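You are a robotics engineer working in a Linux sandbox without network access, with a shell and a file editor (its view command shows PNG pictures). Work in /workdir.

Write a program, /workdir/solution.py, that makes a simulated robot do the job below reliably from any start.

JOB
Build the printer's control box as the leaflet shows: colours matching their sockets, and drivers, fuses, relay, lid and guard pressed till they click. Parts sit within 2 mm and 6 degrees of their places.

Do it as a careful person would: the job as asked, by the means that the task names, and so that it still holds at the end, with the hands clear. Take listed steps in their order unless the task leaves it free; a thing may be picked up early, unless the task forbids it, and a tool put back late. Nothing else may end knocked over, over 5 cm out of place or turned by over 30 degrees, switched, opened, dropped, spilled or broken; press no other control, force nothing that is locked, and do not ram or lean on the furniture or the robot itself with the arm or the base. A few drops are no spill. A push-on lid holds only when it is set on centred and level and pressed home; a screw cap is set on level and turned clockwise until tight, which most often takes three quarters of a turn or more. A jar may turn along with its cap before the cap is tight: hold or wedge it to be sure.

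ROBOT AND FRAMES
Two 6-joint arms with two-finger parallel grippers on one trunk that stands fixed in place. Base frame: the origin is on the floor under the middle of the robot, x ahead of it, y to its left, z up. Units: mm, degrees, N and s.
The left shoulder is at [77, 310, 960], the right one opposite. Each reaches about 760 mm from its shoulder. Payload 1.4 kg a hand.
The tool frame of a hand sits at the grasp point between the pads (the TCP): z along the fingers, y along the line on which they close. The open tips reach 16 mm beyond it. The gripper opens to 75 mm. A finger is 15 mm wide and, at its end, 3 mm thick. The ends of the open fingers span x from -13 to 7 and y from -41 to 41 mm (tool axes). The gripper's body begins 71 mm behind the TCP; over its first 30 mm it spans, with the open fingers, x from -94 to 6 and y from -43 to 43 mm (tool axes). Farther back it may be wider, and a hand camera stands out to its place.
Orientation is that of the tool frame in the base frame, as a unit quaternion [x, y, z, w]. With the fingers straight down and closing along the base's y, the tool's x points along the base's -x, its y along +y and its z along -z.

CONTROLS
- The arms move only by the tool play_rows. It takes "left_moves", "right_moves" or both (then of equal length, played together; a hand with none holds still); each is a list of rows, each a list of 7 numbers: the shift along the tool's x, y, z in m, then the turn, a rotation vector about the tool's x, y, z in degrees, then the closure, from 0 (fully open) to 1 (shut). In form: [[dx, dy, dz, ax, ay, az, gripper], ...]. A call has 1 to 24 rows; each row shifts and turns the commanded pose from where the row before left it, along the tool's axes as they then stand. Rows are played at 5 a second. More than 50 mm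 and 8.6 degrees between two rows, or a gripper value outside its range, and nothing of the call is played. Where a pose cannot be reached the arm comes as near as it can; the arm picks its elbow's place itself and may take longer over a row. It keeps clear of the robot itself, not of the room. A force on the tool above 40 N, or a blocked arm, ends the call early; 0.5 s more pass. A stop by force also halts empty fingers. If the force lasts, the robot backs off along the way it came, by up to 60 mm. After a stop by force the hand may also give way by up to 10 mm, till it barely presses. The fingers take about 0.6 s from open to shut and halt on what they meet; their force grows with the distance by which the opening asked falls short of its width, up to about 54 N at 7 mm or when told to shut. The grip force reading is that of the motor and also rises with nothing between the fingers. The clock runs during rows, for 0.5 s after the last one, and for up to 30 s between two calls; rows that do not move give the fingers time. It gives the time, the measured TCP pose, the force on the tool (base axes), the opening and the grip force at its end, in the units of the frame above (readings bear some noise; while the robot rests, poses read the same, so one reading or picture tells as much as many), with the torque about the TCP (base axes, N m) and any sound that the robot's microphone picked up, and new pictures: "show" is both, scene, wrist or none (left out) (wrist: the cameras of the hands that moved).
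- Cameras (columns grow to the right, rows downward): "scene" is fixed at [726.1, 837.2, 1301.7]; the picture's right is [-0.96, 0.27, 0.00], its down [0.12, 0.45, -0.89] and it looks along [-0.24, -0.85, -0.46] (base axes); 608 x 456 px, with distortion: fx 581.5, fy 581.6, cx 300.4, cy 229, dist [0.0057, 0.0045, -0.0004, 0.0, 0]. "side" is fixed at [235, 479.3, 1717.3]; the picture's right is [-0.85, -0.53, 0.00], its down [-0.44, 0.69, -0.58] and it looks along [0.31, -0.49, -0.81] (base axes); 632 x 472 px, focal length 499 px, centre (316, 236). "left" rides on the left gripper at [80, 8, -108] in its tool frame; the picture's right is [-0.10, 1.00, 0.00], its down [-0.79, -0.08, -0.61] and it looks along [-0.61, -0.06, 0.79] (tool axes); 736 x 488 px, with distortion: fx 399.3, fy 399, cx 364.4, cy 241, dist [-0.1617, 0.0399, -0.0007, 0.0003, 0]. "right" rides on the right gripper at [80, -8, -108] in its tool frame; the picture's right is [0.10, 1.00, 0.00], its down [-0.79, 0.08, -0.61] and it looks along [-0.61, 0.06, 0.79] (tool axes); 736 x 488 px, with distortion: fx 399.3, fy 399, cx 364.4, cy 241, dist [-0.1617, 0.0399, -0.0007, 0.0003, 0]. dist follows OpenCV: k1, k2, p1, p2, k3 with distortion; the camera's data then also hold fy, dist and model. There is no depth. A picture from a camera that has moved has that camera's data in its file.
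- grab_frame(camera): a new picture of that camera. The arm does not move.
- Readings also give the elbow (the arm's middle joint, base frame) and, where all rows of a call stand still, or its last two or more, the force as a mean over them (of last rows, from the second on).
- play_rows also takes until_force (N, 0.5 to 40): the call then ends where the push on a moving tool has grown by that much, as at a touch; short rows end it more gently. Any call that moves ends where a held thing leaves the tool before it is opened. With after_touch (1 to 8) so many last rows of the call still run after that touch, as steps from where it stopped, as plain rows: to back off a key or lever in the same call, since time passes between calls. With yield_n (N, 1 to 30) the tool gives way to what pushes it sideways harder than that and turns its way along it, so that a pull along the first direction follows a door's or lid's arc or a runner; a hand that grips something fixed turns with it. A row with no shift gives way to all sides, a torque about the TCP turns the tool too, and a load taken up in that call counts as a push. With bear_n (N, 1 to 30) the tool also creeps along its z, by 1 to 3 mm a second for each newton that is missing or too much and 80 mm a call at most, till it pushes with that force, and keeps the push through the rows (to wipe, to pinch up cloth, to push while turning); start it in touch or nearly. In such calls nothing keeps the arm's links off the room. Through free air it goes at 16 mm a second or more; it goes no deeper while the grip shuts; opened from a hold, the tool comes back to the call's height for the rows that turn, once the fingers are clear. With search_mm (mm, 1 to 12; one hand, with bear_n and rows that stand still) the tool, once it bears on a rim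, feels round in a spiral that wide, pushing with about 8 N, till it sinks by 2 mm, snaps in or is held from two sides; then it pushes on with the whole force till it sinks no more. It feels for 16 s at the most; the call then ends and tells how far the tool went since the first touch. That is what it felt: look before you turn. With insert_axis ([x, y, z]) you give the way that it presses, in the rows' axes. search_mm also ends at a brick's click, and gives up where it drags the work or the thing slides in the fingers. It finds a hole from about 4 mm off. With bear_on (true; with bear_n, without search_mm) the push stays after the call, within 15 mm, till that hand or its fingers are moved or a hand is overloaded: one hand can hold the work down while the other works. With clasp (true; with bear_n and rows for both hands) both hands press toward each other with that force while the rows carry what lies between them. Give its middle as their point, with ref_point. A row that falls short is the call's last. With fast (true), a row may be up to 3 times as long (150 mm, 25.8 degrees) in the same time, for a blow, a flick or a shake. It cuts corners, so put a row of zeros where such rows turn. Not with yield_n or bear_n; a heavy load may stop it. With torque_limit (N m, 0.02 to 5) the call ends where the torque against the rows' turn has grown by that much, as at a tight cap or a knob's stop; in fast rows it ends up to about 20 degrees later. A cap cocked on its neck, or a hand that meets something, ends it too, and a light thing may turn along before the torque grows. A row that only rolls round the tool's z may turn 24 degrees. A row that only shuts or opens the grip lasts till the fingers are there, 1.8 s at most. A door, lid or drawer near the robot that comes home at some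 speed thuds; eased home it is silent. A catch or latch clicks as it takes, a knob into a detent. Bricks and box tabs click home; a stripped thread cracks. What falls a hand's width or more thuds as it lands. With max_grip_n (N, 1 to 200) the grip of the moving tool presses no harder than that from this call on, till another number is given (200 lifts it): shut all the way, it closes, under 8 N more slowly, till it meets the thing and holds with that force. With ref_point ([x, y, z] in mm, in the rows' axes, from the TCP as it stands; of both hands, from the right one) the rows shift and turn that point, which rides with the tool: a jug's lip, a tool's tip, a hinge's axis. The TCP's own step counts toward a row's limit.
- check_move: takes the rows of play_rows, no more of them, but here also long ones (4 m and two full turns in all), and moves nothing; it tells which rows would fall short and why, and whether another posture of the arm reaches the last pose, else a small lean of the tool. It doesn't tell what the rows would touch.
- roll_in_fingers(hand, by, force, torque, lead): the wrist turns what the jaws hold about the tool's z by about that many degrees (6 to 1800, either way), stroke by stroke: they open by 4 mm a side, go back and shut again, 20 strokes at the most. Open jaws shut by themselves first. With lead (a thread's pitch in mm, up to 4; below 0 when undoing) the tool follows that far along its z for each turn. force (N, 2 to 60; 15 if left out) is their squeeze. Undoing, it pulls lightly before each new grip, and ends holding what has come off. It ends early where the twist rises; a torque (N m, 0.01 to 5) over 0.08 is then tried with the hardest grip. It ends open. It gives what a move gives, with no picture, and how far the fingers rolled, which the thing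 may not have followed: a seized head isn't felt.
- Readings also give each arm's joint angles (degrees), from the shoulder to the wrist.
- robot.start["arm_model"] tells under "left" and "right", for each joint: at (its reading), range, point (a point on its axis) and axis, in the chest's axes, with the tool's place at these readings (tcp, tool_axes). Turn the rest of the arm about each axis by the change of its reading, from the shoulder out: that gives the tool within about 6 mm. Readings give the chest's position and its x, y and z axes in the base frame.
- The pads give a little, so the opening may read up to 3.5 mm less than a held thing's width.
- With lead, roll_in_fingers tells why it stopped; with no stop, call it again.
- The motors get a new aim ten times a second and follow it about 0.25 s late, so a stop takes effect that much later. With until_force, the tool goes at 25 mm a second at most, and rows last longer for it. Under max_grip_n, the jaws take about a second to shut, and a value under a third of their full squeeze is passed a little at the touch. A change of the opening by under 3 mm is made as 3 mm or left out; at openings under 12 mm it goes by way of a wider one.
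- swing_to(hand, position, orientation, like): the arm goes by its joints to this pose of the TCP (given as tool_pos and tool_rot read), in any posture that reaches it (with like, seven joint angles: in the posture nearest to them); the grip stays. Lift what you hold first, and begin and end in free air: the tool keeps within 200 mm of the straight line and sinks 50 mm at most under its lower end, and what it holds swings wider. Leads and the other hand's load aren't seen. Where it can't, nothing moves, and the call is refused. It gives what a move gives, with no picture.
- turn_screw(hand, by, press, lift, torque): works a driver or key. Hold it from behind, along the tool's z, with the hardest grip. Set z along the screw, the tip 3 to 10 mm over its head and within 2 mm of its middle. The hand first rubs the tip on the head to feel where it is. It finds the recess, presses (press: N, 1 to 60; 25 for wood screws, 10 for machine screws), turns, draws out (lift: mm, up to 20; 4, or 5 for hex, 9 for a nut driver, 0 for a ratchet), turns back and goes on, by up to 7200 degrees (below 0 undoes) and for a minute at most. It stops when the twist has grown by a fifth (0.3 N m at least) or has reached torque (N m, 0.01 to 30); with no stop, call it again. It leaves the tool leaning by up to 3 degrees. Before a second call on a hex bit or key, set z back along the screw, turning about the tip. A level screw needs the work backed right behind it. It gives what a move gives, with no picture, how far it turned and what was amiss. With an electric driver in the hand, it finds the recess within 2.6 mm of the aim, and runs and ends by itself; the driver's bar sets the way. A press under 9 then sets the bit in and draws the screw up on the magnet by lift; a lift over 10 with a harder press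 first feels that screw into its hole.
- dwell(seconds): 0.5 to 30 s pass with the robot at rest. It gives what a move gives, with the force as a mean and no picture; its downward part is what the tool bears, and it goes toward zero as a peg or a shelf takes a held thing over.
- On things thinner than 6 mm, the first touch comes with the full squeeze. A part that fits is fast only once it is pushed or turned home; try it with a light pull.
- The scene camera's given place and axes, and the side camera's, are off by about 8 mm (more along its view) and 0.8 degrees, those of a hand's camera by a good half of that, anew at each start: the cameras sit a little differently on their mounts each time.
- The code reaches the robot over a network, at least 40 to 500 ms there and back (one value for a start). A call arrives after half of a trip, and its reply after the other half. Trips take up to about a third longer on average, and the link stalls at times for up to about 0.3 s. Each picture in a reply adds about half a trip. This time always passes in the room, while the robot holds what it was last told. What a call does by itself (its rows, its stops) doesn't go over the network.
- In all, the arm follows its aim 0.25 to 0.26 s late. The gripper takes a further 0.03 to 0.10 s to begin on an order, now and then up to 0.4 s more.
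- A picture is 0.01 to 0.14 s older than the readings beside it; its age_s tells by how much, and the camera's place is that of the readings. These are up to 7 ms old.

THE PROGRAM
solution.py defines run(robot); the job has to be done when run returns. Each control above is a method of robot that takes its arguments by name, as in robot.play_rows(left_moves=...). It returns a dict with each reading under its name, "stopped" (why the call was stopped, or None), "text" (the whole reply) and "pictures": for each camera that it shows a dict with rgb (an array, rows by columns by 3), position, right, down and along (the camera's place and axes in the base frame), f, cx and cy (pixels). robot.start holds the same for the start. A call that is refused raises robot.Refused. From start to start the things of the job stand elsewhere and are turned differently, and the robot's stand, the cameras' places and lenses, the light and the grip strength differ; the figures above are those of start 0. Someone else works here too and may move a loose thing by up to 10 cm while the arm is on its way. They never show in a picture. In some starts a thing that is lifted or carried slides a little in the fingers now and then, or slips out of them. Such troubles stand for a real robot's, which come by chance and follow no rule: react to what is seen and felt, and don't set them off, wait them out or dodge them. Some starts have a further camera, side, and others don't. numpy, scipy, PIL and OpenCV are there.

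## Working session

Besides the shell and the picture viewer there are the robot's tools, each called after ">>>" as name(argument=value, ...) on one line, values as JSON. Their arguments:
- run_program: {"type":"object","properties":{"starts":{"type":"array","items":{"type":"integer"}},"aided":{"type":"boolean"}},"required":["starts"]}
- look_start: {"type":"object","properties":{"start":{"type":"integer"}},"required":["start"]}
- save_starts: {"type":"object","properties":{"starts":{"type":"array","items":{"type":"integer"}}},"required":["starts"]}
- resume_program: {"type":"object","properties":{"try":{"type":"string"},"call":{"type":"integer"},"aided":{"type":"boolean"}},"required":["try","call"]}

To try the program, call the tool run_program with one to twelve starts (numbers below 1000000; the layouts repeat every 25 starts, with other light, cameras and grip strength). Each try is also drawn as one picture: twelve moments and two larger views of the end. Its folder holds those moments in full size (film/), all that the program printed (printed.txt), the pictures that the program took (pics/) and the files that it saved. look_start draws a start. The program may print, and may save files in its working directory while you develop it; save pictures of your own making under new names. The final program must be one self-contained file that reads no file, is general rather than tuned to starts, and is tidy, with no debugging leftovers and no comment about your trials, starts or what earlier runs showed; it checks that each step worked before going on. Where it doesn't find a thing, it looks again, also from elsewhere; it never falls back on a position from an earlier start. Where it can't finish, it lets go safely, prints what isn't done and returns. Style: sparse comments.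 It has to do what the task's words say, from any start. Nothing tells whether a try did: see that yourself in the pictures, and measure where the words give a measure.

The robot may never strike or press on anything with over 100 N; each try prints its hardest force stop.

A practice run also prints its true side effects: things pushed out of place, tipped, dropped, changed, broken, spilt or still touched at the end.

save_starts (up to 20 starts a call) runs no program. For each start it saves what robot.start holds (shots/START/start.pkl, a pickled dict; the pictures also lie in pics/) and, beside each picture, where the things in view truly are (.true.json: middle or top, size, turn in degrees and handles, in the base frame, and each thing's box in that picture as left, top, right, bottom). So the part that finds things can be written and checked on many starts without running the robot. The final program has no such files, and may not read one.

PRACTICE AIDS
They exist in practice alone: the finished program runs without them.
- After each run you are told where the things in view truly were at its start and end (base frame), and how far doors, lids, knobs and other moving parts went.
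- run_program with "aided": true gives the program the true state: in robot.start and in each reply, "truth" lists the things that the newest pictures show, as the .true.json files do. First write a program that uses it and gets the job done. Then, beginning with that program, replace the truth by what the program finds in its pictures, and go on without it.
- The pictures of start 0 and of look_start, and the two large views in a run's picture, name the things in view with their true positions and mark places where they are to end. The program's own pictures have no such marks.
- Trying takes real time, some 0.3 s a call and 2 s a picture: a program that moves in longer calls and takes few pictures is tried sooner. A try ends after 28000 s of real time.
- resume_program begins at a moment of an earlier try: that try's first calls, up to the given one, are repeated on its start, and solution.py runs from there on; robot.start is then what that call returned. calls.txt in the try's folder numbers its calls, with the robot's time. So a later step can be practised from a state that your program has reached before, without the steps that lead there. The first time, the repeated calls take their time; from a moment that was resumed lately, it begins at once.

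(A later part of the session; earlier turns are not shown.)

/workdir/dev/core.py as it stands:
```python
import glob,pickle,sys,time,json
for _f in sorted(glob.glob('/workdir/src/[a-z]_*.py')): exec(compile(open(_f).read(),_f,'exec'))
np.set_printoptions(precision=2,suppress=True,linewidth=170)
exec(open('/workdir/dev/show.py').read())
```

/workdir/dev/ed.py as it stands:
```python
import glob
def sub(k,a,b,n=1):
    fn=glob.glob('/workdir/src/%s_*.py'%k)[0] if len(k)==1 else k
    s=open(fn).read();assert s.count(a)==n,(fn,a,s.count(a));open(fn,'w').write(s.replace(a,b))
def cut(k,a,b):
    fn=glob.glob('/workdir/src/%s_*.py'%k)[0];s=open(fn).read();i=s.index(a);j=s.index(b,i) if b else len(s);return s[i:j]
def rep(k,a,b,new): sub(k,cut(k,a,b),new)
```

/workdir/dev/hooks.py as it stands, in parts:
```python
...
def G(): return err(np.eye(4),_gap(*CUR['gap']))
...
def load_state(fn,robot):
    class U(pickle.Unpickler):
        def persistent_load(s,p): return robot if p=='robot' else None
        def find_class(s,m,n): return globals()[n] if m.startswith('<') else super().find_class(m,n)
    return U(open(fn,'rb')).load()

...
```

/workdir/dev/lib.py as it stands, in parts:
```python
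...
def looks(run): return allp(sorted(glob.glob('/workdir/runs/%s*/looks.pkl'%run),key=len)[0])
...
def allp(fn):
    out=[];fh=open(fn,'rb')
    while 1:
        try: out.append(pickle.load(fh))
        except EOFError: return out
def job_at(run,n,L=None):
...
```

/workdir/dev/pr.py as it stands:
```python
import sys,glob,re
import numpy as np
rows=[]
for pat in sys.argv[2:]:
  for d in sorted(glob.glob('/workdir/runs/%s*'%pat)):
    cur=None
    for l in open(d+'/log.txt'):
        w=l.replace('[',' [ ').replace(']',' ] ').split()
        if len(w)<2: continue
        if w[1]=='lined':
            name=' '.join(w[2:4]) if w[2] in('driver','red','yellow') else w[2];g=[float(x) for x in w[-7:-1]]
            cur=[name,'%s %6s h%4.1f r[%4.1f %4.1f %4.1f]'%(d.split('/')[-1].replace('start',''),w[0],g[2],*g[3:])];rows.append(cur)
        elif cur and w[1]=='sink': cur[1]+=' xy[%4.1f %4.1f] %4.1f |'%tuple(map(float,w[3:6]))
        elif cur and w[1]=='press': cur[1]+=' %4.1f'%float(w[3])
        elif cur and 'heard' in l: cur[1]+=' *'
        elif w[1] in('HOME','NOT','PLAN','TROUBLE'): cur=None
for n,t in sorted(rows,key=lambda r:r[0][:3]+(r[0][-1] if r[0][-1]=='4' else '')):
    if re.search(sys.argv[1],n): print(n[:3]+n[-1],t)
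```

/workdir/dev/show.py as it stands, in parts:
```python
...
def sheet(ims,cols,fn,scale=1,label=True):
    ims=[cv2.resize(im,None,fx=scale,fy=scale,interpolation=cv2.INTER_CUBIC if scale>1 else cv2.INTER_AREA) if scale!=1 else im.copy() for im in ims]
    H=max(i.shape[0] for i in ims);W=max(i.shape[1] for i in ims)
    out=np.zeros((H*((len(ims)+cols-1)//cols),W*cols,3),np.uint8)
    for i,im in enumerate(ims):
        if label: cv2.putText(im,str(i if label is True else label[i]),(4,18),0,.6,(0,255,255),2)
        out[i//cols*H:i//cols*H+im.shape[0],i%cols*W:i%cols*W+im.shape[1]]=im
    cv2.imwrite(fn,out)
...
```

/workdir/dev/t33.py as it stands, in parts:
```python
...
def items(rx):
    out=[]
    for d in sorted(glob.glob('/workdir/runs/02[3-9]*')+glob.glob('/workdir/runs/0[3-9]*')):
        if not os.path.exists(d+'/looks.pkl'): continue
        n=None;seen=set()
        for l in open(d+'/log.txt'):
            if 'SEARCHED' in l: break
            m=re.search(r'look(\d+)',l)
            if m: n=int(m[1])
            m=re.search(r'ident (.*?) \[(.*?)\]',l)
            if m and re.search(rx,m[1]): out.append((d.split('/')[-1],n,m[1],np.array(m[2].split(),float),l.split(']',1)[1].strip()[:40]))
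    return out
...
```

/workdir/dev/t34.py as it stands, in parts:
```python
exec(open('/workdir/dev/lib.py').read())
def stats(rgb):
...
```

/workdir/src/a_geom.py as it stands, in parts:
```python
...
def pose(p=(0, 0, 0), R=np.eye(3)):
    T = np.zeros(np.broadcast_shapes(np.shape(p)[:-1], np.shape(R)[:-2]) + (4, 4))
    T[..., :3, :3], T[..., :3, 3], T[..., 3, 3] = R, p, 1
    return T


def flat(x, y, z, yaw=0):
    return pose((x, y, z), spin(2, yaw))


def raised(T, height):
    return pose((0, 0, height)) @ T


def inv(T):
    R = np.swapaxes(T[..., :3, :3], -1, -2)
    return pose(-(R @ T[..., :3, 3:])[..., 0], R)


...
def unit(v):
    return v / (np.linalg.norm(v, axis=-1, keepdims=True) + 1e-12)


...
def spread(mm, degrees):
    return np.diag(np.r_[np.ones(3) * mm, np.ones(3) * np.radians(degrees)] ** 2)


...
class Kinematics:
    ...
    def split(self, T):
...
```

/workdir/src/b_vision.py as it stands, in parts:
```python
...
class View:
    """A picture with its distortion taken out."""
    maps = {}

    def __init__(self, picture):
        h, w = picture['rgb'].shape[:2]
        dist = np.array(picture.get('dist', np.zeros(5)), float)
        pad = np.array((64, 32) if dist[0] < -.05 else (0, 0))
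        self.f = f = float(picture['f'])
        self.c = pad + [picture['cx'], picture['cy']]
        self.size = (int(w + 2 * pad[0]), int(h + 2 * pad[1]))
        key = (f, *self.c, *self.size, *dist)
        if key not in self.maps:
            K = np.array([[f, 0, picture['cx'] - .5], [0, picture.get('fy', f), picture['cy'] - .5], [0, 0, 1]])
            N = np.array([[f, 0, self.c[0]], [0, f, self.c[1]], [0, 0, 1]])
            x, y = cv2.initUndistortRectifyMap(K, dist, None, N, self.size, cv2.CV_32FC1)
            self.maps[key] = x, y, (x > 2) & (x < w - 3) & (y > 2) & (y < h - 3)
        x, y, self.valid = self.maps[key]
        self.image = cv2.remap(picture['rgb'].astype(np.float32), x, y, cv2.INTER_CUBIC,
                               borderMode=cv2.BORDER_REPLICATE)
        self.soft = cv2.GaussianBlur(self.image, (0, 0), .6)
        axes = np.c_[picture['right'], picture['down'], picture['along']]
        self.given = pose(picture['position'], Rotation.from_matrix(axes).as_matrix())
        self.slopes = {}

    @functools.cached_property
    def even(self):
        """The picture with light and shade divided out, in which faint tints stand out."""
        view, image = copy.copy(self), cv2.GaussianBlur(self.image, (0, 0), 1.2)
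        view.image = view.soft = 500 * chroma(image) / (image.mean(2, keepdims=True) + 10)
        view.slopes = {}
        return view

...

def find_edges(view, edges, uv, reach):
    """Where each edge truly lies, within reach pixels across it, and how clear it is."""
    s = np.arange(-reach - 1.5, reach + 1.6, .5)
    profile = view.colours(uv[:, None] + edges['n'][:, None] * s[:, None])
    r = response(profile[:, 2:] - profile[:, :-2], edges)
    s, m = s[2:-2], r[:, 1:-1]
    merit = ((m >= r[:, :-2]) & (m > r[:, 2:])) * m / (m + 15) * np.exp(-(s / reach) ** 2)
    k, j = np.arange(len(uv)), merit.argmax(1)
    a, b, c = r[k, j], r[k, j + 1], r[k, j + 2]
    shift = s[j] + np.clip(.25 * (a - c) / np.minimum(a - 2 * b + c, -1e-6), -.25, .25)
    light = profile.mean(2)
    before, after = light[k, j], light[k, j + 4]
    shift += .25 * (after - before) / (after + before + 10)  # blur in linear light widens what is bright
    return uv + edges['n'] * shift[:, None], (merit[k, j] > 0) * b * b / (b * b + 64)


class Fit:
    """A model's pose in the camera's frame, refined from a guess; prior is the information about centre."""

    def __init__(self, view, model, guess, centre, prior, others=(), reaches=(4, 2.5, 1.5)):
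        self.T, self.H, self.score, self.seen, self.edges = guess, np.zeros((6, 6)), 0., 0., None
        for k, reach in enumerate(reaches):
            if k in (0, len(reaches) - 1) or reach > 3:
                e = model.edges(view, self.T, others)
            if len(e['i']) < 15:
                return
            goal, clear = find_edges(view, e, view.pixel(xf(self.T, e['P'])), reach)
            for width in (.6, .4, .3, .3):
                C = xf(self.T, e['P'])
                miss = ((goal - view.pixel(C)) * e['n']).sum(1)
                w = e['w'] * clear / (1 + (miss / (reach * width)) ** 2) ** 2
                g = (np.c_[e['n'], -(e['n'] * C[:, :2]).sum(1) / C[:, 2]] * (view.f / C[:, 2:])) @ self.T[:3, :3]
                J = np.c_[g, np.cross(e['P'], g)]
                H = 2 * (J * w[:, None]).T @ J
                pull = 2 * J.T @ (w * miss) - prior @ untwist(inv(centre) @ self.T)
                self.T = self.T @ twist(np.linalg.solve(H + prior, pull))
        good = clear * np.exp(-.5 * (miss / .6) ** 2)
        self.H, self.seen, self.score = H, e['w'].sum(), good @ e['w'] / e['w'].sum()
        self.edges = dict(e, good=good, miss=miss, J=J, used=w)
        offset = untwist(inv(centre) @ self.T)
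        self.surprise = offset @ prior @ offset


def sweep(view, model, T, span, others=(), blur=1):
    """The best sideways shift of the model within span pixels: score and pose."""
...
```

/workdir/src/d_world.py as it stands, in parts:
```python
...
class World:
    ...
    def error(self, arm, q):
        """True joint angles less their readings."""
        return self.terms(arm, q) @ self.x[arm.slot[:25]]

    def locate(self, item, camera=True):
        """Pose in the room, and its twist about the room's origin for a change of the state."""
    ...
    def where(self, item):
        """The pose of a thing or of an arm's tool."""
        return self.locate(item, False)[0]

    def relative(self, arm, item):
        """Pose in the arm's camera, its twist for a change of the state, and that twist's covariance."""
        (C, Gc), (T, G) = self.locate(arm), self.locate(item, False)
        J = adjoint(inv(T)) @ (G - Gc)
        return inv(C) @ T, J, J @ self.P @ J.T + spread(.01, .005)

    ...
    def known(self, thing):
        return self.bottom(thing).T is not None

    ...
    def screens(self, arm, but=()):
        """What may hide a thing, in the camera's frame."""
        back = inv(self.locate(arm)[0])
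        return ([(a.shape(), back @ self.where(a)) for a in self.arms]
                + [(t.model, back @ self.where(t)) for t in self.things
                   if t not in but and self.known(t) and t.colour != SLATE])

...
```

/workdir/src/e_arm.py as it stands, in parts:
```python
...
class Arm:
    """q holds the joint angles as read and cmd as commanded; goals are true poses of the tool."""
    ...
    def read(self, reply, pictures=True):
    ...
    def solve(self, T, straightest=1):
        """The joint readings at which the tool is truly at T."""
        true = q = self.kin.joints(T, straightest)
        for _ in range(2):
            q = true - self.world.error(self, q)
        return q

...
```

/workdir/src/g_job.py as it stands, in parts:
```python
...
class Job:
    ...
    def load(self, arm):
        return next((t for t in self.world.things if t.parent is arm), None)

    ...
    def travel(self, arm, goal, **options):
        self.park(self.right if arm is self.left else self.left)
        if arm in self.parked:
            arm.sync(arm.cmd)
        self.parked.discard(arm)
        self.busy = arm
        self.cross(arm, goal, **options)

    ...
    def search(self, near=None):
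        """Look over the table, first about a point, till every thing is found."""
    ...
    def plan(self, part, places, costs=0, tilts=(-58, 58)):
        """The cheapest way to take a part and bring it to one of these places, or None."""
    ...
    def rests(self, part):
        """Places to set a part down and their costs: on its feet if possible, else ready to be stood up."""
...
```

```bash
cd /workdir && cat > dev/t35.py <<'E'
exec(open('/workdir/dev/lib.py').read())
import inspect
src=open('/workdir/src/b_vision.py').read()
fe=src[src.index('def find_edges'):src.index('class Fit')]
def variant(thr):
    exec(fe.replace('b * b / (b * b + 64)','b * b / (b * b + (%s) ** 2)'%thr),globals())
def prep(v,pic,sharp):
    g=pic['rgb'].astype(np.float32).mean(2)
    def grad(s): return np.hypot(*np.gradient(cv2.GaussianBlur(g,(0,0),s)))
    a=grad(.6);v.p99=np.percentile(a,99);v.noise=np.percentile(a,30);v.ratio=v.p99/np.percentile(grad(2),99)
    v.soft=cv2.GaussianBlur(v.image,(0,0),.6)
    if sharp:
        k=np.clip((2.1-v.ratio)*sharp,0,1.5);v.soft=v.soft+k*(v.soft-cv2.GaussianBlur(v.soft,(0,0),1.5))
VAR=[('8',0),('8*view.p99/38',0),('8',2.5),('5',0),('(3+.06*(before+after)/2)',0),('(1+2*view.noise+.04*(before+after)/2)*view.p99/38',0),('(1+2*view.noise+.04*(before+after)/2)',2.5)]
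rng=np.random.default_rng(0);R=[]
runs=[d.split('/')[-2] for d in sorted(glob.glob('/workdir/runs/02[7]*/looks.pkl'))]+['026_start2','026_start4','026_start7','024_start1','024_start3','024_start6']
for run in runs[int(sys.argv[1])::2]:
    L=looks(run)
    for n in range(12,len(L),4):
        j,a,v=job_at(run,n,L);w=j.world
        for t in w.things:
            if not w.known(t) or t in j.trays: continue
            T,_,S=w.relative(a,t)
            if np.linalg.norm(T[:3,3])>290 or t.parent in w.things: continue
            others=w.screens(a,[t]);prior=np.linalg.inv(spread(1.5,1.5));variant('8');prep(v,L[n]['pic'],0)
            f=Fit(v,t.model,T,T,prior,others)
            if f.seen<min(2.5*t.model.half.max(),80) or f.surprise>3 or f.score<.3: continue
            d=unit(rng.normal(size=2))*rng.uniform(8,25)
            B=inv(w.locate(a)[0])@pose((*d,0))@w.where(t)@flat(0,0,0,rng.uniform(15,75))
            B=sweep(v,t.model,B,8,others)[1]
            row=[]
            for thr,sh in VAR:
                variant(thr);prep(v,L[n]['pic'],sh)
                row.append((Fit(v,t.model,f.T,f.T,prior,others).score,Fit(v,t.model,B,B,np.linalg.inv(spread(3,3)),others).score))
            R.append((run,n,a.name,t.name,row))
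pickle.dump(R,open('/workdir/dev/t35_%s.pkl'%sys.argv[1],'wb'))
E
(OMP_NUM_THREADS=1 python dev/t35.py 0 & OMP_NUM_THREADS=1 python dev/t35.py 1; wait); cat > dev/t36.py <<'E'
import pickle,numpy as np
np.set_printoptions(precision=2,suppress=True,linewidth=170)
R=sum((pickle.load(open('/workdir/dev/t35_%d.pkl'%k,'rb')) for k in (0,1)),[])
for name in('case','board','driver','fuse','relay','lid','fan','guard'):
    A=np.array([r[4] for r in R if name in r[3]])
    p,n=A[:,:,0],A[:,:,1]
    print('%-6s'%name,len(A),'pos5',np.percentile(p,5,0),'med',np.median(p,0),'neg95',np.percentile(n,95,0),"d'",(p.mean(0)-n.mean(0))/(p.std(0)+n.std(0)))
E
python dev/t36.py
```

```text
case   164 pos5 [0.54 0.55 0.57 0.62 0.61 0.64 0.65] med [0.7  0.71 0.71 0.74 0.72 0.75 0.76] neg95 [0.14 0.16 0.17 0.19 0.17 0.21 0.23] d' [5.48 5.34 5.57 5.91 6.01 5.94 6.06]
board  36 pos5 [0.51 0.51 0.55 0.56 0.56 0.59 0.6 ] med [0.61 0.6  0.64 0.66 0.65 0.68 0.7 ] neg95 [0.11 0.11 0.14 0.14 0.13 0.15 0.17] d' [5.78 7.04 6.58 6.06 6.14 6.64 6.2 ]
driver 259 pos5 [0.56 0.57 0.61 0.6  0.57 0.6  0.64] med [0.69 0.68 0.72 0.73 0.69 0.71 0.74] neg95 [0.21 0.21 0.23 0.24 0.22 0.23 0.26] d' [4.17 4.37 4.59 4.24 4.24 4.33 4.6 ]
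fuse   162 pos5 [0.6  0.62 0.64 0.65 0.61 0.65 0.68] med [0.74 0.74 0.77 0.78 0.74 0.77 0.79] neg95 [0.27 0.27 0.28 0.3  0.27 0.29 0.32] d' [3.78 3.94 3.95 3.86 3.83 3.93 3.95]
relay  53 pos5 [0.52 0.54 0.56 0.57 0.56 0.59 0.6 ] med [0.68 0.68 0.7  0.72 0.7  0.72 0.73] neg95 [0.27 0.3  0.31 0.31 0.32 0.32 0.37] d' [3.31 3.48 3.4  3.35 3.35 3.36 3.22]
lid    56 pos5 [0.59 0.6  0.62 0.63 0.57 0.62 0.64] med [0.67 0.67 0.69 0.72 0.67 0.7  0.71] neg95 [0.14 0.13 0.15 0.18 0.15 0.15 0.18] d' [6.38 6.39 6.41 6.17 5.88 6.18 6.26]
fan    46 pos5 [0.53 0.54 0.58 0.58 0.61 0.61 0.65] med [0.66 0.66 0.68 0.72 0.74 0.77 0.77] neg95 [0.23 0.24 0.27 0.29 0.27 0.3  0.34] d' [4.03 4.19 4.02 4.12 4.62 4.47 4.49]
guard  58 pos5 [0.74 0.75 0.77 0.76 0.75 0.77 0.79] med [0.86 0.87 0.88 0.88 0.86 0.88 0.89] neg95 [0.29 0.3  0.31 0.31 0.28 0.31 0.33] d' [4.71 4.64 4.72 4.57 4.61 4.44 4.6 ]
```

```bash
cd /workdir && python - <<'E'
exec(open('/workdir/dev/ed.py').read())
sub('b',"        self.soft = cv2.GaussianBlur(self.image, (0, 0), .6)\n","""        self.soft = cv2.GaussianBlur(self.image, (0, 0), .6)
        fine, coarse = (np.percentile(np.hypot(*np.gradient(cv2.GaussianBlur(np.float32(picture['rgb'].mean(2)), (0, 0), s))), 99)
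                        for s in (.6, 2))
        self.soft += np.clip(5.2 - 2.5 * fine / coarse, 0, 1.5) * (self.soft - cv2.GaussianBlur(self.soft, (0, 0), 1.5))
        self.faint = np.clip(.42 * coarse, 5, 8)
""")
sub('b',"b * b / (b * b + 64)","b * b / (b * b + view.faint ** 2)")
sub('b',"        view.slopes = {}\n        return view","        view.slopes, view.faint = {}, 8\n        return view")
sub('b','''"""A picture with its distortion taken out."""''','''"""A picture with its distortion and some of its blur taken out; an edge of the height faint counts half."""''')
E
sed -i 's/if .SEARCHED. in l: break/if "SEARCHED" in l and len(sys.argv)<4: break/; s/runs\/02\[3-9\]/runs\/02[6-9]/' dev/t33.py
(OMP_NUM_THREADS=1 python dev/t33.py 'relay|fan|guard' 1 > /tmp/a.txt & OMP_NUM_THREADS=1 python dev/t33.py 'fuse|driver' 1 > /tmp/b.txt; wait); cat > dev/t37.py <<'E'
import collections,re
D=collections.defaultdict(list)
for l in open('/tmp/a.txt').readlines()+open('/tmp/b.txt').readlines():
    w=l.split()
    if w[0].startswith('none'): continue
    r=w[-3];D[w[2],r.startswith('None')].append(float(re.search(r'0\.\d\d',r)[0]) if '0.' in r else 0)
for k in sorted(D): print(k,' '.join('%d'%(100*x) for x in sorted(D[k])))
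E
python dev/t37.py; grep start11 /tmp/a.txt | head -8
```

```text
('driver', False) 59 61 63 64 65 65 65 65 65 66 66 66 67 67 67 67 68 68 68 68 68 68 69 69 69 69 69 69 69 70 70 70 70 70 70 71 72 72 72 73 73 74 74 74 74 74 76 76 76 78 78 79 79 80 81 82
('fan', False) 55 55 56 56 56 59 62 65 65 66 67 69 70 70 71 71 71 73 76
('fan', True) 22 25 31 31 32 33 33 34
('guard', False) 88 89 90 91 91 92 92 92 93 95 95 95 95 95
('red', False) 68 73 73 77 78 78 78 79 79 79 79 80 82 82 82 84 84 86 86 87
('relay', False) 54 54 55 56 56 56 57 59 64 65 65 66 66 68 71 71 72 73 73 74 74 83
('relay', True) 20 20 21 21 22 22 22 23 23 23 24 24 24 25 26 26 27 27 28 32 34
('yellow', False) 84 84 84 85 86 86 87 88 88 88 89 89 91 92 92 93
('yellow', True) 51 52
027_start11 15 relay 0.58/22 cpu 3.3
027_start11 16 relay 0.56/18 cpu 3.7
027_start11 17 fan 0.56/54 cpu 1.0
027_start11 18 fan 0.59/56 cpu 0.7
027_start11 20 fan None0.34 cpu 1.0
027_start11 21 fan None0.33 cpu 0.8
027_start11 22 guard 0.88/116 cpu 1.0
027_start11 28 relay None0.20 cpu 3.7
```

```bash
cd /workdir && ls runs/027_start13/state*relay*; cat dev/t29.py; cat > dev/t38.py <<'E'
exec(open('/workdir/dev/lib.py').read())
import types
exec(open('/workdir/dev/hooks.py').read().split('import sys, types, io')[1].split('def _id')[0])
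job=load_state(glob.glob('/workdir/runs/027_start13/state*relay*')[0],None)
job.failed=[]
a=job.right;print(a.kin.limits.T,a.q,a.cmd,job.parked, job.world.error(a,a.q))
def play(self,commands,*x,**k):
    print(self.name);print(np.array(commands).round(1)[::2]);self.q=self.cmd=commands[-1]
Arm.play=play;Arm.sync=lambda s,q=None:None
p=job.plan(job.relay,*job.rests(job.relay))
job.parked.add(job.left)
goal=raised(job.world.where(job.relay)@p.grasp,65)@pose((0,0,-26))
print(goal,a.solve(goal))
job.travel(a,goal)
E
python dev/t38.py
```

```text
runs/027_start13/state_227_relay.pkl
exec(open('/workdir/dev/lib.py').read());_e=err
exec(open('/workdir/dev/hooks.py').read());LOG=print;CUR['dt']=0
job=refresh(load_state(sys.argv[1],None));w=job.world
for t in w.things: print(t.name,w.where(t)[:3,3].round(),round(heading(w.where(t))),w.where(t)[2,:3].round(1)) if w.known(t) and t.parent is None else 0
p=job.relay
for k in range(4):
    if job.plan(p,job.seats(p),tilts=(-16,38)): break
    pl=job.plan(p,*job.rests(p))
    if not pl: break
    job.finder.settle(p,pl.place)
for p in ():
    pl=job.plan(p,job.seats(p));w.put(p,p.seat,.1,.1,p.base)
[[-148.  -88.    2.  -88.    2. -118.]
 [ 173.  118.  175.   88.  178.  118.]] [-24.48   1.8  107.21  70.43  90.93  -1.65] [-24.76   1.87 107.    70.37  90.8   -1.72] {<__main__.Arm object at 0x7f27008a5f90>} [ 0.34 -0.99  0.54  1.16 -0.78 -2.98]
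[[  -0.95    0.08   -0.3   441.1 ]
 [   0.07    1.      0.01 -422.85]
 [   0.3    -0.01   -0.95  866.94]
 [   0.      0.      0.      1.  ]] [-15.54  64.97  35.    95.04  94.51  -7.27]
right
[[-23.6   4.5 104.6  71.8  92.4  -2.7]
 [-21.8  17.5  90.   76.8  93.1  -3.8]
 [-19.4  34.   71.3  83.1  94.   -5.3]
 [-17.1  51.   51.9  89.7  95.   -6.8]
 [-15.4  62.6  38.8  94.2  95.6  -7.8]
 [-15.   65.7  35.2  95.4  95.8  -8.1]
 [-14.9  66.6  34.2  95.8  95.9  -8.1]
 [-14.9  66.6  34.2  95.8  95.9  -8.1]
 [-15.5  65.   35.   95.   94.5  -7.3]]
```

```bash
cd /workdir && awk '$1>660 && $1<745' runs/027_start5/log.txt | cut -c1-170 | grep -E "PLAN|look|creep|set|TROU|ident|took" | tail -14; echo; awk '$1>885 && $1<940' runs/027_start8/log.txt | cut -c1-170 | head -22; echo; awk '$1>820 && $1<850' runs/027_start10/log.txt | cut -c1-170 | head; python dev/pr.py 'lid|fan' 027; python dev/pr.py 'driver 1|red' 027_start0 027_start5;python dev/pr.py 'driver 4' 027
```

```text
 676.6   look095 r relay 0.71,s4 n71
 679.7   look096 r relay 0.76,s1 n34
 685.0   creep True 3
 689.5   look097 r relay 0.82,s1 n45
 689.5  took relay 18.0 [-0.96  0.07  0.08 -0.09  0.7  -0.01]
 696.2   look098 r relay 0.66,s0 n47
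 719.6   creep False 14
 727.2   look099 r relay NO 0.12,s1/0.21,s0/0.30,s3 n56
 727.2 TROUBLE the relay is not where it was
 736.1   look100 r 
 739.7   look101 r 
 739.7   ident relay [ 446. -103.  765.] lead 13 0.65 c0.90 n106 s0 yaw 105 up [0. 1. 0.] cpu 3.3
 739.7 PLAN relay None 2 cpu 0.1
 739.7 PLAN relay left w 15.2 tilt -10 -9 [  53.   74.   35.   65.   98. -110.] [-11.  58.  65.  63.  88.   5.] to [470. 380. 763.] yaw -75 up 0.00 cpu 0.6

 885.4   look110 l relay 0.57,s3 n72
 889.0   look111 l relay 0.61,s0 n70
 892.3   look112 l relay 0.44,s5/0.47,s0 n76
 896.1   creep True 2
 901.0   look113 l relay 0.57,s2 n51
 901.0  took relay 14.4 [-0.11  1.34 -0.08  0.63 -0.07 -0.1 ]
 905.8   look114 l relay 0.61,s2 n51
 905.8       + board 0.45,s0/0.45,s0 n357
 909.6   look115 l relay 0.57,s0 n51
 909.6       + board 0.41,s0/0.41,s0/0.41,s0 n306
 914.9   creep True 2
 915.8   look116 l relay 0.60,s0 n51
 915.8       + board NO 0.38,s1/0.38,s0/0.38,s0 n291
 915.8 TROUBLE the board is not where it was
 935.5   look117 r 
 939.3   look118 r 
 939.3   ident case [440.  13. 765.] lead 432 0.59 c0.70 n1431 s8 yaw -89 up [-0. -0.  1.] cpu 16.7
 939.3 SEARCHED 19s cpu 17
 939.3 PLAN relay left w 15.2 tilt -1 5 [-24.   0. 108.  69.  90.  -4.] [38. 60. 56. 56. 93. 39.] to [432.  -4. 763.] yaw -89 up 1.00 cpu 0.0
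 939.3  took relay 14.4 [-0. -0. -0.  0.  0.  0.]

 822.2   look105 l board 0.46,s1/0.47,s0 n336; relay 0.66,s1 n70
 822.2 HOME relay [0.16 0.05 0.03 0.06 0.11 0.  ]
 822.2 PLAN lid right w 52 tilt 6 5 [ 11.  34. 102.  36.  90.  -4.] [39. 45. 78. 49. 94. 36.] to [385. -24. 766.] yaw 91 up 1.00 cpu 0.0
 836.5   look106 r lid 0.83,s1 n304
 840.2   look107 r lid NO 0.02,s0/0.02,s0/0.26,s63 n360
 840.2 TROUBLE the lid is not where it was
 847.2   look108 r 
fann 027_0  868.9 h17.1 r[-0.7  0.2  0.0] xy[-2.0 -0.8] 15.8 | 11.1  5.4 -0.0
fann 027_10  959.8 h21.4 r[ 0.1 -0.1  0.0] xy[-0.8  1.2] 13.9 | 13.4  9.6  5.1  0.5
fann 027_5  990.3 h20.8 r[-0.8  0.2  0.0] xy[-0.2  0.4] 14.9 | 13.6  8.7  2.7  0.1
fann 027_8 1112.3 h21.5 r[ 0.4  0.4  0.1] xy[-1.1 -0.8] 10.9 |  9.7  1.9 -0.4
fann 027_9  881.5 h16.7 r[-0.5  0.1 -0.1] xy[-2.2 -1.8] 15.4 | 15.2 15.1 15.1 15.1 15.1 15.1 15.1 15.1
fann 027_9  909.8 h21.5 r[ 0.1 -0.2 -0.1] xy[-1.9 -1.5] 15.4 | 15.3 15.3 15.2 15.1 15.1 15.1 15.0 15.0
fann 027_9  952.5 h16.9 r[-0.0 -0.1  0.0] xy[-2.4 -0.7] 15.3 | 15.4 15.6 15.5 15.5 15.4 15.4 15.4 15.4
fann 027_9  981.7 h18.7 r[-0.5 -0.5 -0.0] xy[-0.6 -1.3] 14.0 |  7.5 -0.1
lidd 027_0  798.7 h 5.4 r[ 0.3  0.4  0.0] xy[-0.4  1.5]  3.3 |  2.8  1.6  1.2  0.5 -0.2 -1.3 -1.4 * -6.9
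lidd 027_10  899.0 h 9.5 r[-0.1  0.1 -0.1] xy[-0.3  0.4]  3.5 |  1.6  1.0  0.2 -0.2 * -1.4
lidd 027_5  938.8 h 5.4 r[ 0.1  0.2 -0.2] xy[-1.0 -0.7]  2.6 |  0.4  0.0  0.0 * -0.9
lidd 027_8 1063.4 h 4.9 r[ 0.7  0.4  0.0] xy[-0.7  1.6]  3.0 |  0.9 -0.3 -1.2 * -2.4
lidd 027_9  779.4 h 5.6 r[ 0.3  0.5 -0.0] xy[-0.9  3.3]  3.6 |  3.6  2.5  1.9  0.1 -0.4 -1.6 -1.9 -3.9
lidd 027_9  810.2 h 9.0 r[-0.1 -0.1 -0.2] xy[-1.0  0.6]  2.6 |  0.7  0.1 -0.5 * -1.8
dri1 027_0  316.3 h12.2 r[ 0.3 -0.1 -0.1] xy[-1.9 -1.8]  5.5 |  5.4  4.5  3.2  2.3  1.5  0.9 -1.0  9.8
dri1 027_0  342.5 h12.6 r[ 0.6 -0.0 -0.0] xy[ 0.3  0.4]  8.2 |  4.5  2.6  0.2 * -3.8
dri1 027_5  279.4 h10.9 r[-0.0 -0.3  0.1] xy[ 0.3 -0.6]  6.9 |  5.2  4.5  4.1  4.0  3.8  3.4 * -3.2
rede 027_0  581.9 h14.1 r[ 1.4  0.1  0.2] xy[ 0.5  0.5]  5.7 |  4.9  2.8  0.7 * -3.2
rede 027_5  512.4 h12.5 r[-0.0  0.0  0.1] xy[ 0.3  1.4]  5.0 |  4.7  4.6  4.5  4.5  4.2  4.1  3.5  0.4
rede 027_5  544.2 h12.2 r[ 0.0  0.6  0.1] xy[-0.1  0.3]  6.3 |  5.8  4.6  3.8 *  0.5
dri4 027_0  497.5 h12.8 r[-8.4  2.5 -0.1] xy[-0.2 -0.2]  5.6 |  4.3  0.5 -1.1 * -6.8
dri4 027_10  493.1 h 8.7 r[-8.3  3.2  0.1] xy[-0.9 -1.4]  5.0 |  5.5  5.1  4.7  1.4 * -3.6
dri4 027_12  574.0 h12.3 r[-8.4  2.7  0.3] xy[-0.3 -0.4]  5.9 |  5.2  3.0  1.8 * -3.3
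dri4 027_13  459.8 h13.2 r[-8.0  2.3  0.1] xy[-0.5 -0.0]  5.9 |  4.6  2.6  0.5 * -3.0
dri4 027_5  455.5 h13.7 r[-8.5  2.1  0.2] xy[-0.4 -0.7]  6.1 |  3.5  2.6  0.7 * -3.0
dri4 027_8  606.8 h13.7 r[-8.2  2.2 -0.5] xy[-0.1  0.1]  5.9 |  3.1  2.0  0.9 * -4.4
dri4 027_9  469.8 h13.4 r[-8.1  2.6  0.1] xy[-0.1 -0.5]  6.4 |  5.9  3.6  2.3 * -2.4
```

```bash
cd /workdir && awk '$1>755 && $1<985' runs/027_start9/log.txt | grep -v -E "press|>>" | cut -c1-130 | grep -E "creep|lined|sink" ; awk '$1>296 && $1<322' runs/027_start0/log.txt | cut -c1-130 | grep -E "creep|lined|sink|look|board"; awk '$1>490 && $1<515' runs/027_start5/log.txt | cut -c1-130 | grep -E "creep|lined|sink|look|board"
```

```text
 758.6   creep True 2
 779.4   creep False 1
 779.4  lined lid (0, 0) [-1.4   1.56  5.61  0.32  0.53 -0.01]
 781.3   sink [-0.86  3.29  3.63] [-2.22 -2.68  2.41]
 809.4   creep True 3
 810.2  lined lid (0, 0) [ 0.8  -1.54  9.02 -0.07 -0.05 -0.18]
 812.4   sink [-0.99  0.6   2.6 ] [-0.97 -0.58  0.9 ]
 853.1   creep True 8
 881.5   creep False 7
 881.5  lined fan (0, 0) [-1.7  -1.75 16.71 -0.53  0.12 -0.06]
 883.4   sink [-2.21 -1.78 15.43] [1.64 1.63 5.37]
 908.9   creep True 3
 909.8  lined fan (0, 0) [ 1.37  1.34 21.48  0.07 -0.18 -0.11]
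 912.0   sink [-1.9  -1.51 15.36] [-1.42 -1.56  3.61]
 937.8   creep False 3
 952.5   creep False 7
 952.5  lined fan (0, 1) [-1.72 -0.7  16.92 -0.04 -0.13  0.02]
 954.5   sink [-2.42 -0.68 15.32] [1.92 1.78 5.48]
 980.8   creep True 4
 981.7  lined fan (0, -1) [ 0.62 -0.44 18.72 -0.48 -0.45 -0.04]
 983.9   sink [-0.55 -1.27 14.01] [-1.37 -1.48  2.64]
 296.2   look042 l driver 1 0.68,s0 n122
 296.2       + board 0.63,s1 n707
 315.5   creep True 13
 316.3   look043 l driver 1 0.68,s0 n122
 316.3       + board 0.61,s1 n768
 316.3  lined driver 1 (0, 0) [ 0.54  1.53 12.25  0.26 -0.09 -0.1 ]
 318.3   sink [-1.9  -1.84  5.46] [-3.45  2.78  1.26]
 491.3   look069 l red fuse 0.63,s0 n25
 496.8   look070 l red fuse 0.68,s0 n25
 496.8       + board 0.58,s0 n444
 499.6   look071 l red fuse 0.63,s0 n25
 499.6       + board 0.57,s4 n370
 511.6   creep True 8
 512.4   look072 l red fuse 0.68,s0 n24
 512.4       + board 0.56,s0/0.56,s0 n392
 512.4  lined red fuse (0, 0) [-1.3  -2.49 12.5  -0.01  0.01  0.08]
```

```bash
cd /workdir && grep PLAN runs/027_start5/log.txt | grep relay | cut -c1-170; python - <<'E'
exec(open('/workdir/dev/lib.py').read())
N=allp(f'/workdir/runs/027_start5/nudges.pkl')
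ends=[i for i,n in enumerate(N) if n[6]==14]
for e in ends[:1]:
    for n in N[e-13:e+1]: print(n[0][0],n[1].round(1),n[2].round(2),n[3].round(2),n[5].round(1))
E
rm -f v/a.png; python - <<'E'
import cv2,numpy as np
exec(open('/workdir/dev/show.py').read())
ims=[cv2.imread(f'/workdir/runs/027_start5/look{n:03d}.jpg') for n in (97,98,99)]+[cv2.imread(f'/workdir/runs/027_start8/look{n:03d}.jpg') for n in (116,)]+[cv2.imread(f'/workdir/runs/027_start10/look{n:03d}.jpg') for n in (106,107)]
sheet(ims,3,'/workdir/v/a.png',.52)
E
```

```text
 611.4 PLAN relay None 2 cpu 0.0
 611.4 PLAN relay right w 19.0 tilt 6 6 [-12.  47.  86.  41.  89. -22.] [ 22.  44.  92.  47.  96. 112.] to [ 437. -101.  762.] yaw 90 up 0.00 cpu 0.5
 662.3 PLAN relay None 2 cpu 0.0
 662.3 PLAN relay right w 19.0 tilt 42 -39 [ 13.  40. 106.  23.  49. -71.] [ 44.  68.  60.  74. 123. -53.] to [ 424. -111.  755.] yaw 105 up 0.99 cpu 1.3
 739.7 PLAN relay None 2 cpu 0.1
 739.7 PLAN relay left w 15.2 tilt -10 -9 [  53.   74.   35.   65.   98. -110.] [-11.  58.  65.  63.  88.   5.] to [470. 380. 763.] yaw -75 up 0.00 cpu 0.6
 806.2 PLAN relay None 2 cpu 0.1
 806.2 PLAN relay left w 15.2 tilt 50 -39 [ -9.  27. 145. -44.  92.   5.] [ 28.  64.  67.  67. 122. -54.] to [462. 235. 754.] yaw 180 up 1.00 cpu 0.7
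 845.2 PLAN relay left w 15.2 tilt 6 6 [ 6. 40. 96. 43. 95. 97.] [44. 37. 98. 38. 92. 37.] to [326.  25. 764.] yaw 82 up 1.00 cpu 0.1
r [ 44.3  66.6  61.   74.5 122.5 -53.4] [ 0.    0.    0.79 -1.43  0.66 -0.15] [ 0.   -0.24  0.46 -0.7   0.1  -0.8 ] [2.1 3.7 2.9]
r [ 44.4  66.4  61.4  73.8 122.6 -54.2] [ 0.    0.    0.75 -1.1   0.56  0.43] [-0.02  0.05 -0.09  0.09 -0.02  0.16] [-0.2  0.5  1.6]
r [ 44.3  66.4  61.3  73.9 122.6 -54.1] [ 0.    0.    0.75 -1.12  0.58  0.31] [-0.01 -0.16  0.32 -0.28  0.07  0.06] [ 0.1 -0.2  1.4]
r [ 44.3  66.3  61.7  73.6 122.6 -54. ] [ 0.    0.    0.71 -1.08  0.5   0.12] [-0.02 -0.52  0.86 -0.85 -0.04 -0.09] [-1.8 -2.2  0.9]
r [ 44.3  65.7  62.5  72.8 122.6 -54.1] [ 0.    0.45  0.   -0.36  0.57  0.14] [ 0.06  0.25 -0.37  0.33  0.1   0.22] [-1.  -1.1  1.5]
r [ 44.4  66.   62.1  73.1 122.7 -53.9] [ 0.    0.42  0.   -0.37  0.48  0.1 ] [-0.02 -0.    0.01 -0.01  0.01 -0.02] [-2.3 -2.3  0.9]
r [ 44.3  66.   62.1  73.1 122.7 -53.9] [ 0.    0.4   0.   -0.36  0.41  0.1 ] [-0.01 -0.08  0.13 -0.11  0.03 -0.19] [-1.7 -2.2  1.6]
r [ 44.3  65.9  62.3  73.  122.7 -54.1] [ 0.    0.4   0.   -0.36  0.38  0.22] [ 0.09  0.04 -0.03  0.03  0.08  0.12] [-2.2 -3.1  0.6]
r [ 44.4  65.9  62.3  73.  122.8 -54. ] [ 0.    0.41  0.   -0.36  0.4   0.13] [ 0.07  0.03 -0.1   0.12 -0.03  0.08] [-1.7 -1.2  1.9]
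r [ 44.5  66.   62.2  73.1 122.8 -53.9] [-0.14  0.4   0.   -0.4   0.31  0.09] [-0.11  0.1  -0.13  0.14  0.05  0.01] [-3.8 -2.9  1.5]
r [ 44.4  66.1  62.   73.2 122.8 -53.9] [-0.14  0.38  0.   -0.43  0.26  0.13] [-0.08  0.01 -0.03  0.02  0.    0.1 ] [-2.1 -2.4  1.4]
r [ 44.3  66.1  62.   73.3 122.8 -53.8] [-0.13  0.38  0.   -0.42  0.24  0.  ] [-0.02 -0.    0.01 -0.01  0.01 -0.02] [-2.  -1.7  0.9]
r [ 44.3  66.1  62.   73.3 122.8 -53.8] [-0.13  0.38  0.   -0.42  0.24  0.07] [-0.02 -0.11  0.14 -0.1  -0.   -0.12] [-0.5  0.3  1.8]
r [ 44.3  66.   62.1  73.2 122.8 -53.9] [-0.13  0.4   0.   -0.44  0.25  0.11] [-0.01  0.02 -0.05  0.08 -0.02  0.17] [1.  2.6 1.8]
```

View /workdir/v/a.png

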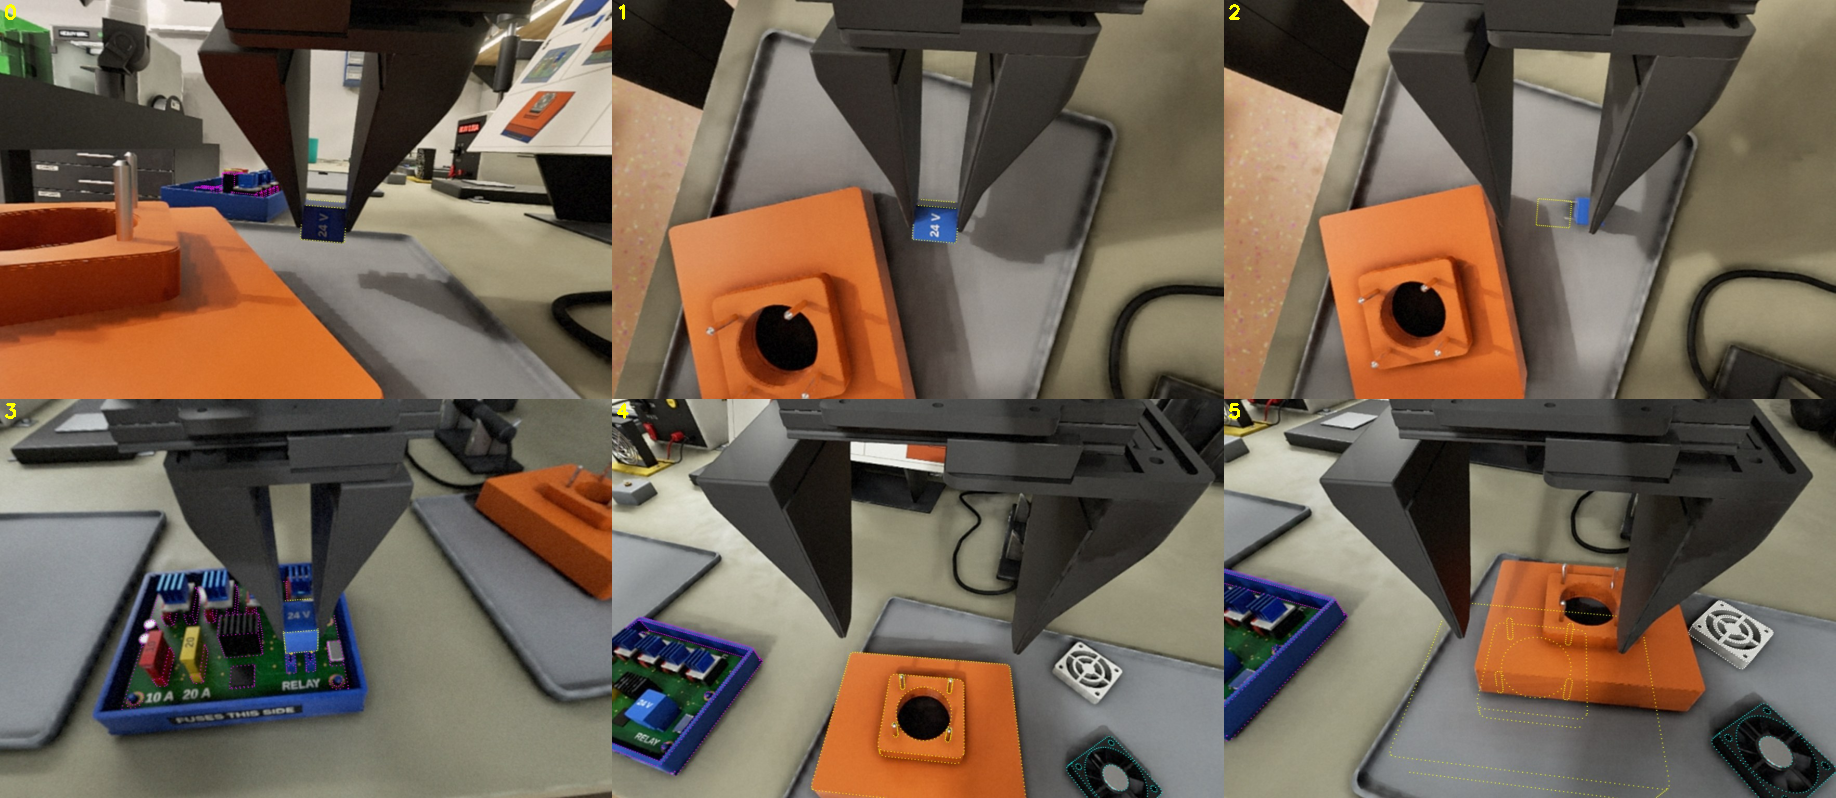

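```bash
cd /workdir && cat > dev/t39.py <<'E'
import sys,glob,re,numpy as np
np.set_printoptions(precision=2,suppress=True,linewidth=170)
R=[]
for pat in sys.argv[1:]:
  for d in sorted(glob.glob('/workdir/runs/%s*'%pat)):
    cur=None;cr=None
    for l in open(d+'/log.txt'):
        w=l.replace('[',' [ ').replace(']',' ] ').split()
        if len(w)<2: continue
        if w[1]=='creep': cr=w[2]
        if w[1]=='lined': cur=dict(name=' '.join(w[2:4]) if w[2]=='driver' and w[3]=='4' else w[2],g=np.array(w[-7:-1],float),ok=0,cr=cr,run=d.split('/')[-1],t=w[0]);R.append(cur);n=0
        elif cur and w[1]=='sink' and 's' not in cur: cur['s']=np.array(w[3:6],float)
        elif cur and w[1]=='HOME': cur['ok']=1;cur=None
        elif w[1] in('NOT','PLAN','TROUBLE'): cur=None
for name in sorted({r['name'] for r in R}):
    A=[r for r in R if r['name']==name and 's' in r];T=[r for r in A if r['cr']=='True']
    S=np.array([r['s'] for r in T]);G=np.array([r['g'][:3] for r in T])
    print('%-9s n%d early%d fails%d'%(name,len(A),len(A)-len(T),sum(not r['ok'] for r in A)),'lined',G.mean(0),'sink',S.mean(0),S.std(0),'failed at',[tuple(r['s'][:2].round(1).tolist()) for r in A if not r['ok']])
E
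python dev/t39.py 024 026_start[2-8] 027
```

```text
board     n16 early2 fails0 lined [ 0.99  1.25 10.49] sink [-0.33 -0.75  4.3 ] [0.38 0.46 1.72] failed at []
driver    n51 early2 fails3 lined [ 0.94  1.23 11.51] sink [-0.18 -0.63  6.35] [0.53 0.62 0.82] failed at [(-2.3, -6.1), (-2.4, -2.8), (-1.9, -1.8)]
driver 4  n18 early3 fails3 lined [ 1.12  1.5  13.15] sink [-0.29 -0.45  6.37] [0.36 0.5  1.14] failed at [(-0.1, -1.2), (-0.7, -1.4), (-1.1, -1.6)]
fan       n13 early4 fails3 lined [ 1.05 -0.12 21.42] sink [-0.7  -0.23 13.84] [0.5  0.85 1.55] failed at [(-2.2, -1.8), (-1.9, -1.5), (-2.4, -0.7)]
guard     n10 early3 fails0 lined [ 0.99 -0.76 10.84] sink [-0.31  0.04  5.28] [0.44 0.58 1.67] failed at []
lid       n11 early7 fails1 lined [ 1.2  -1.45  9.21] sink [-0.62  0.63  2.77] [0.3  0.2  0.48] failed at [(-0.9, 3.3)]
red       n15 early0 fails1 lined [-1.17 -1.68 12.49] sink [0.16 0.57 6.56] [0.33 0.4  0.89] failed at [(0.3, 1.4)]
relay     n10 early0 fails0 lined [ 0.04  0.51 12.24] sink [ 0.09 -0.34  6.92] [0.27 0.42 0.62] failed at []
yellow    n14 early0 fails1 lined [-1.2  -1.47 12.19] sink [0.11 0.39 6.84] [0.39 0.58 0.84] failed at [(-0.2, -0.3)]
```

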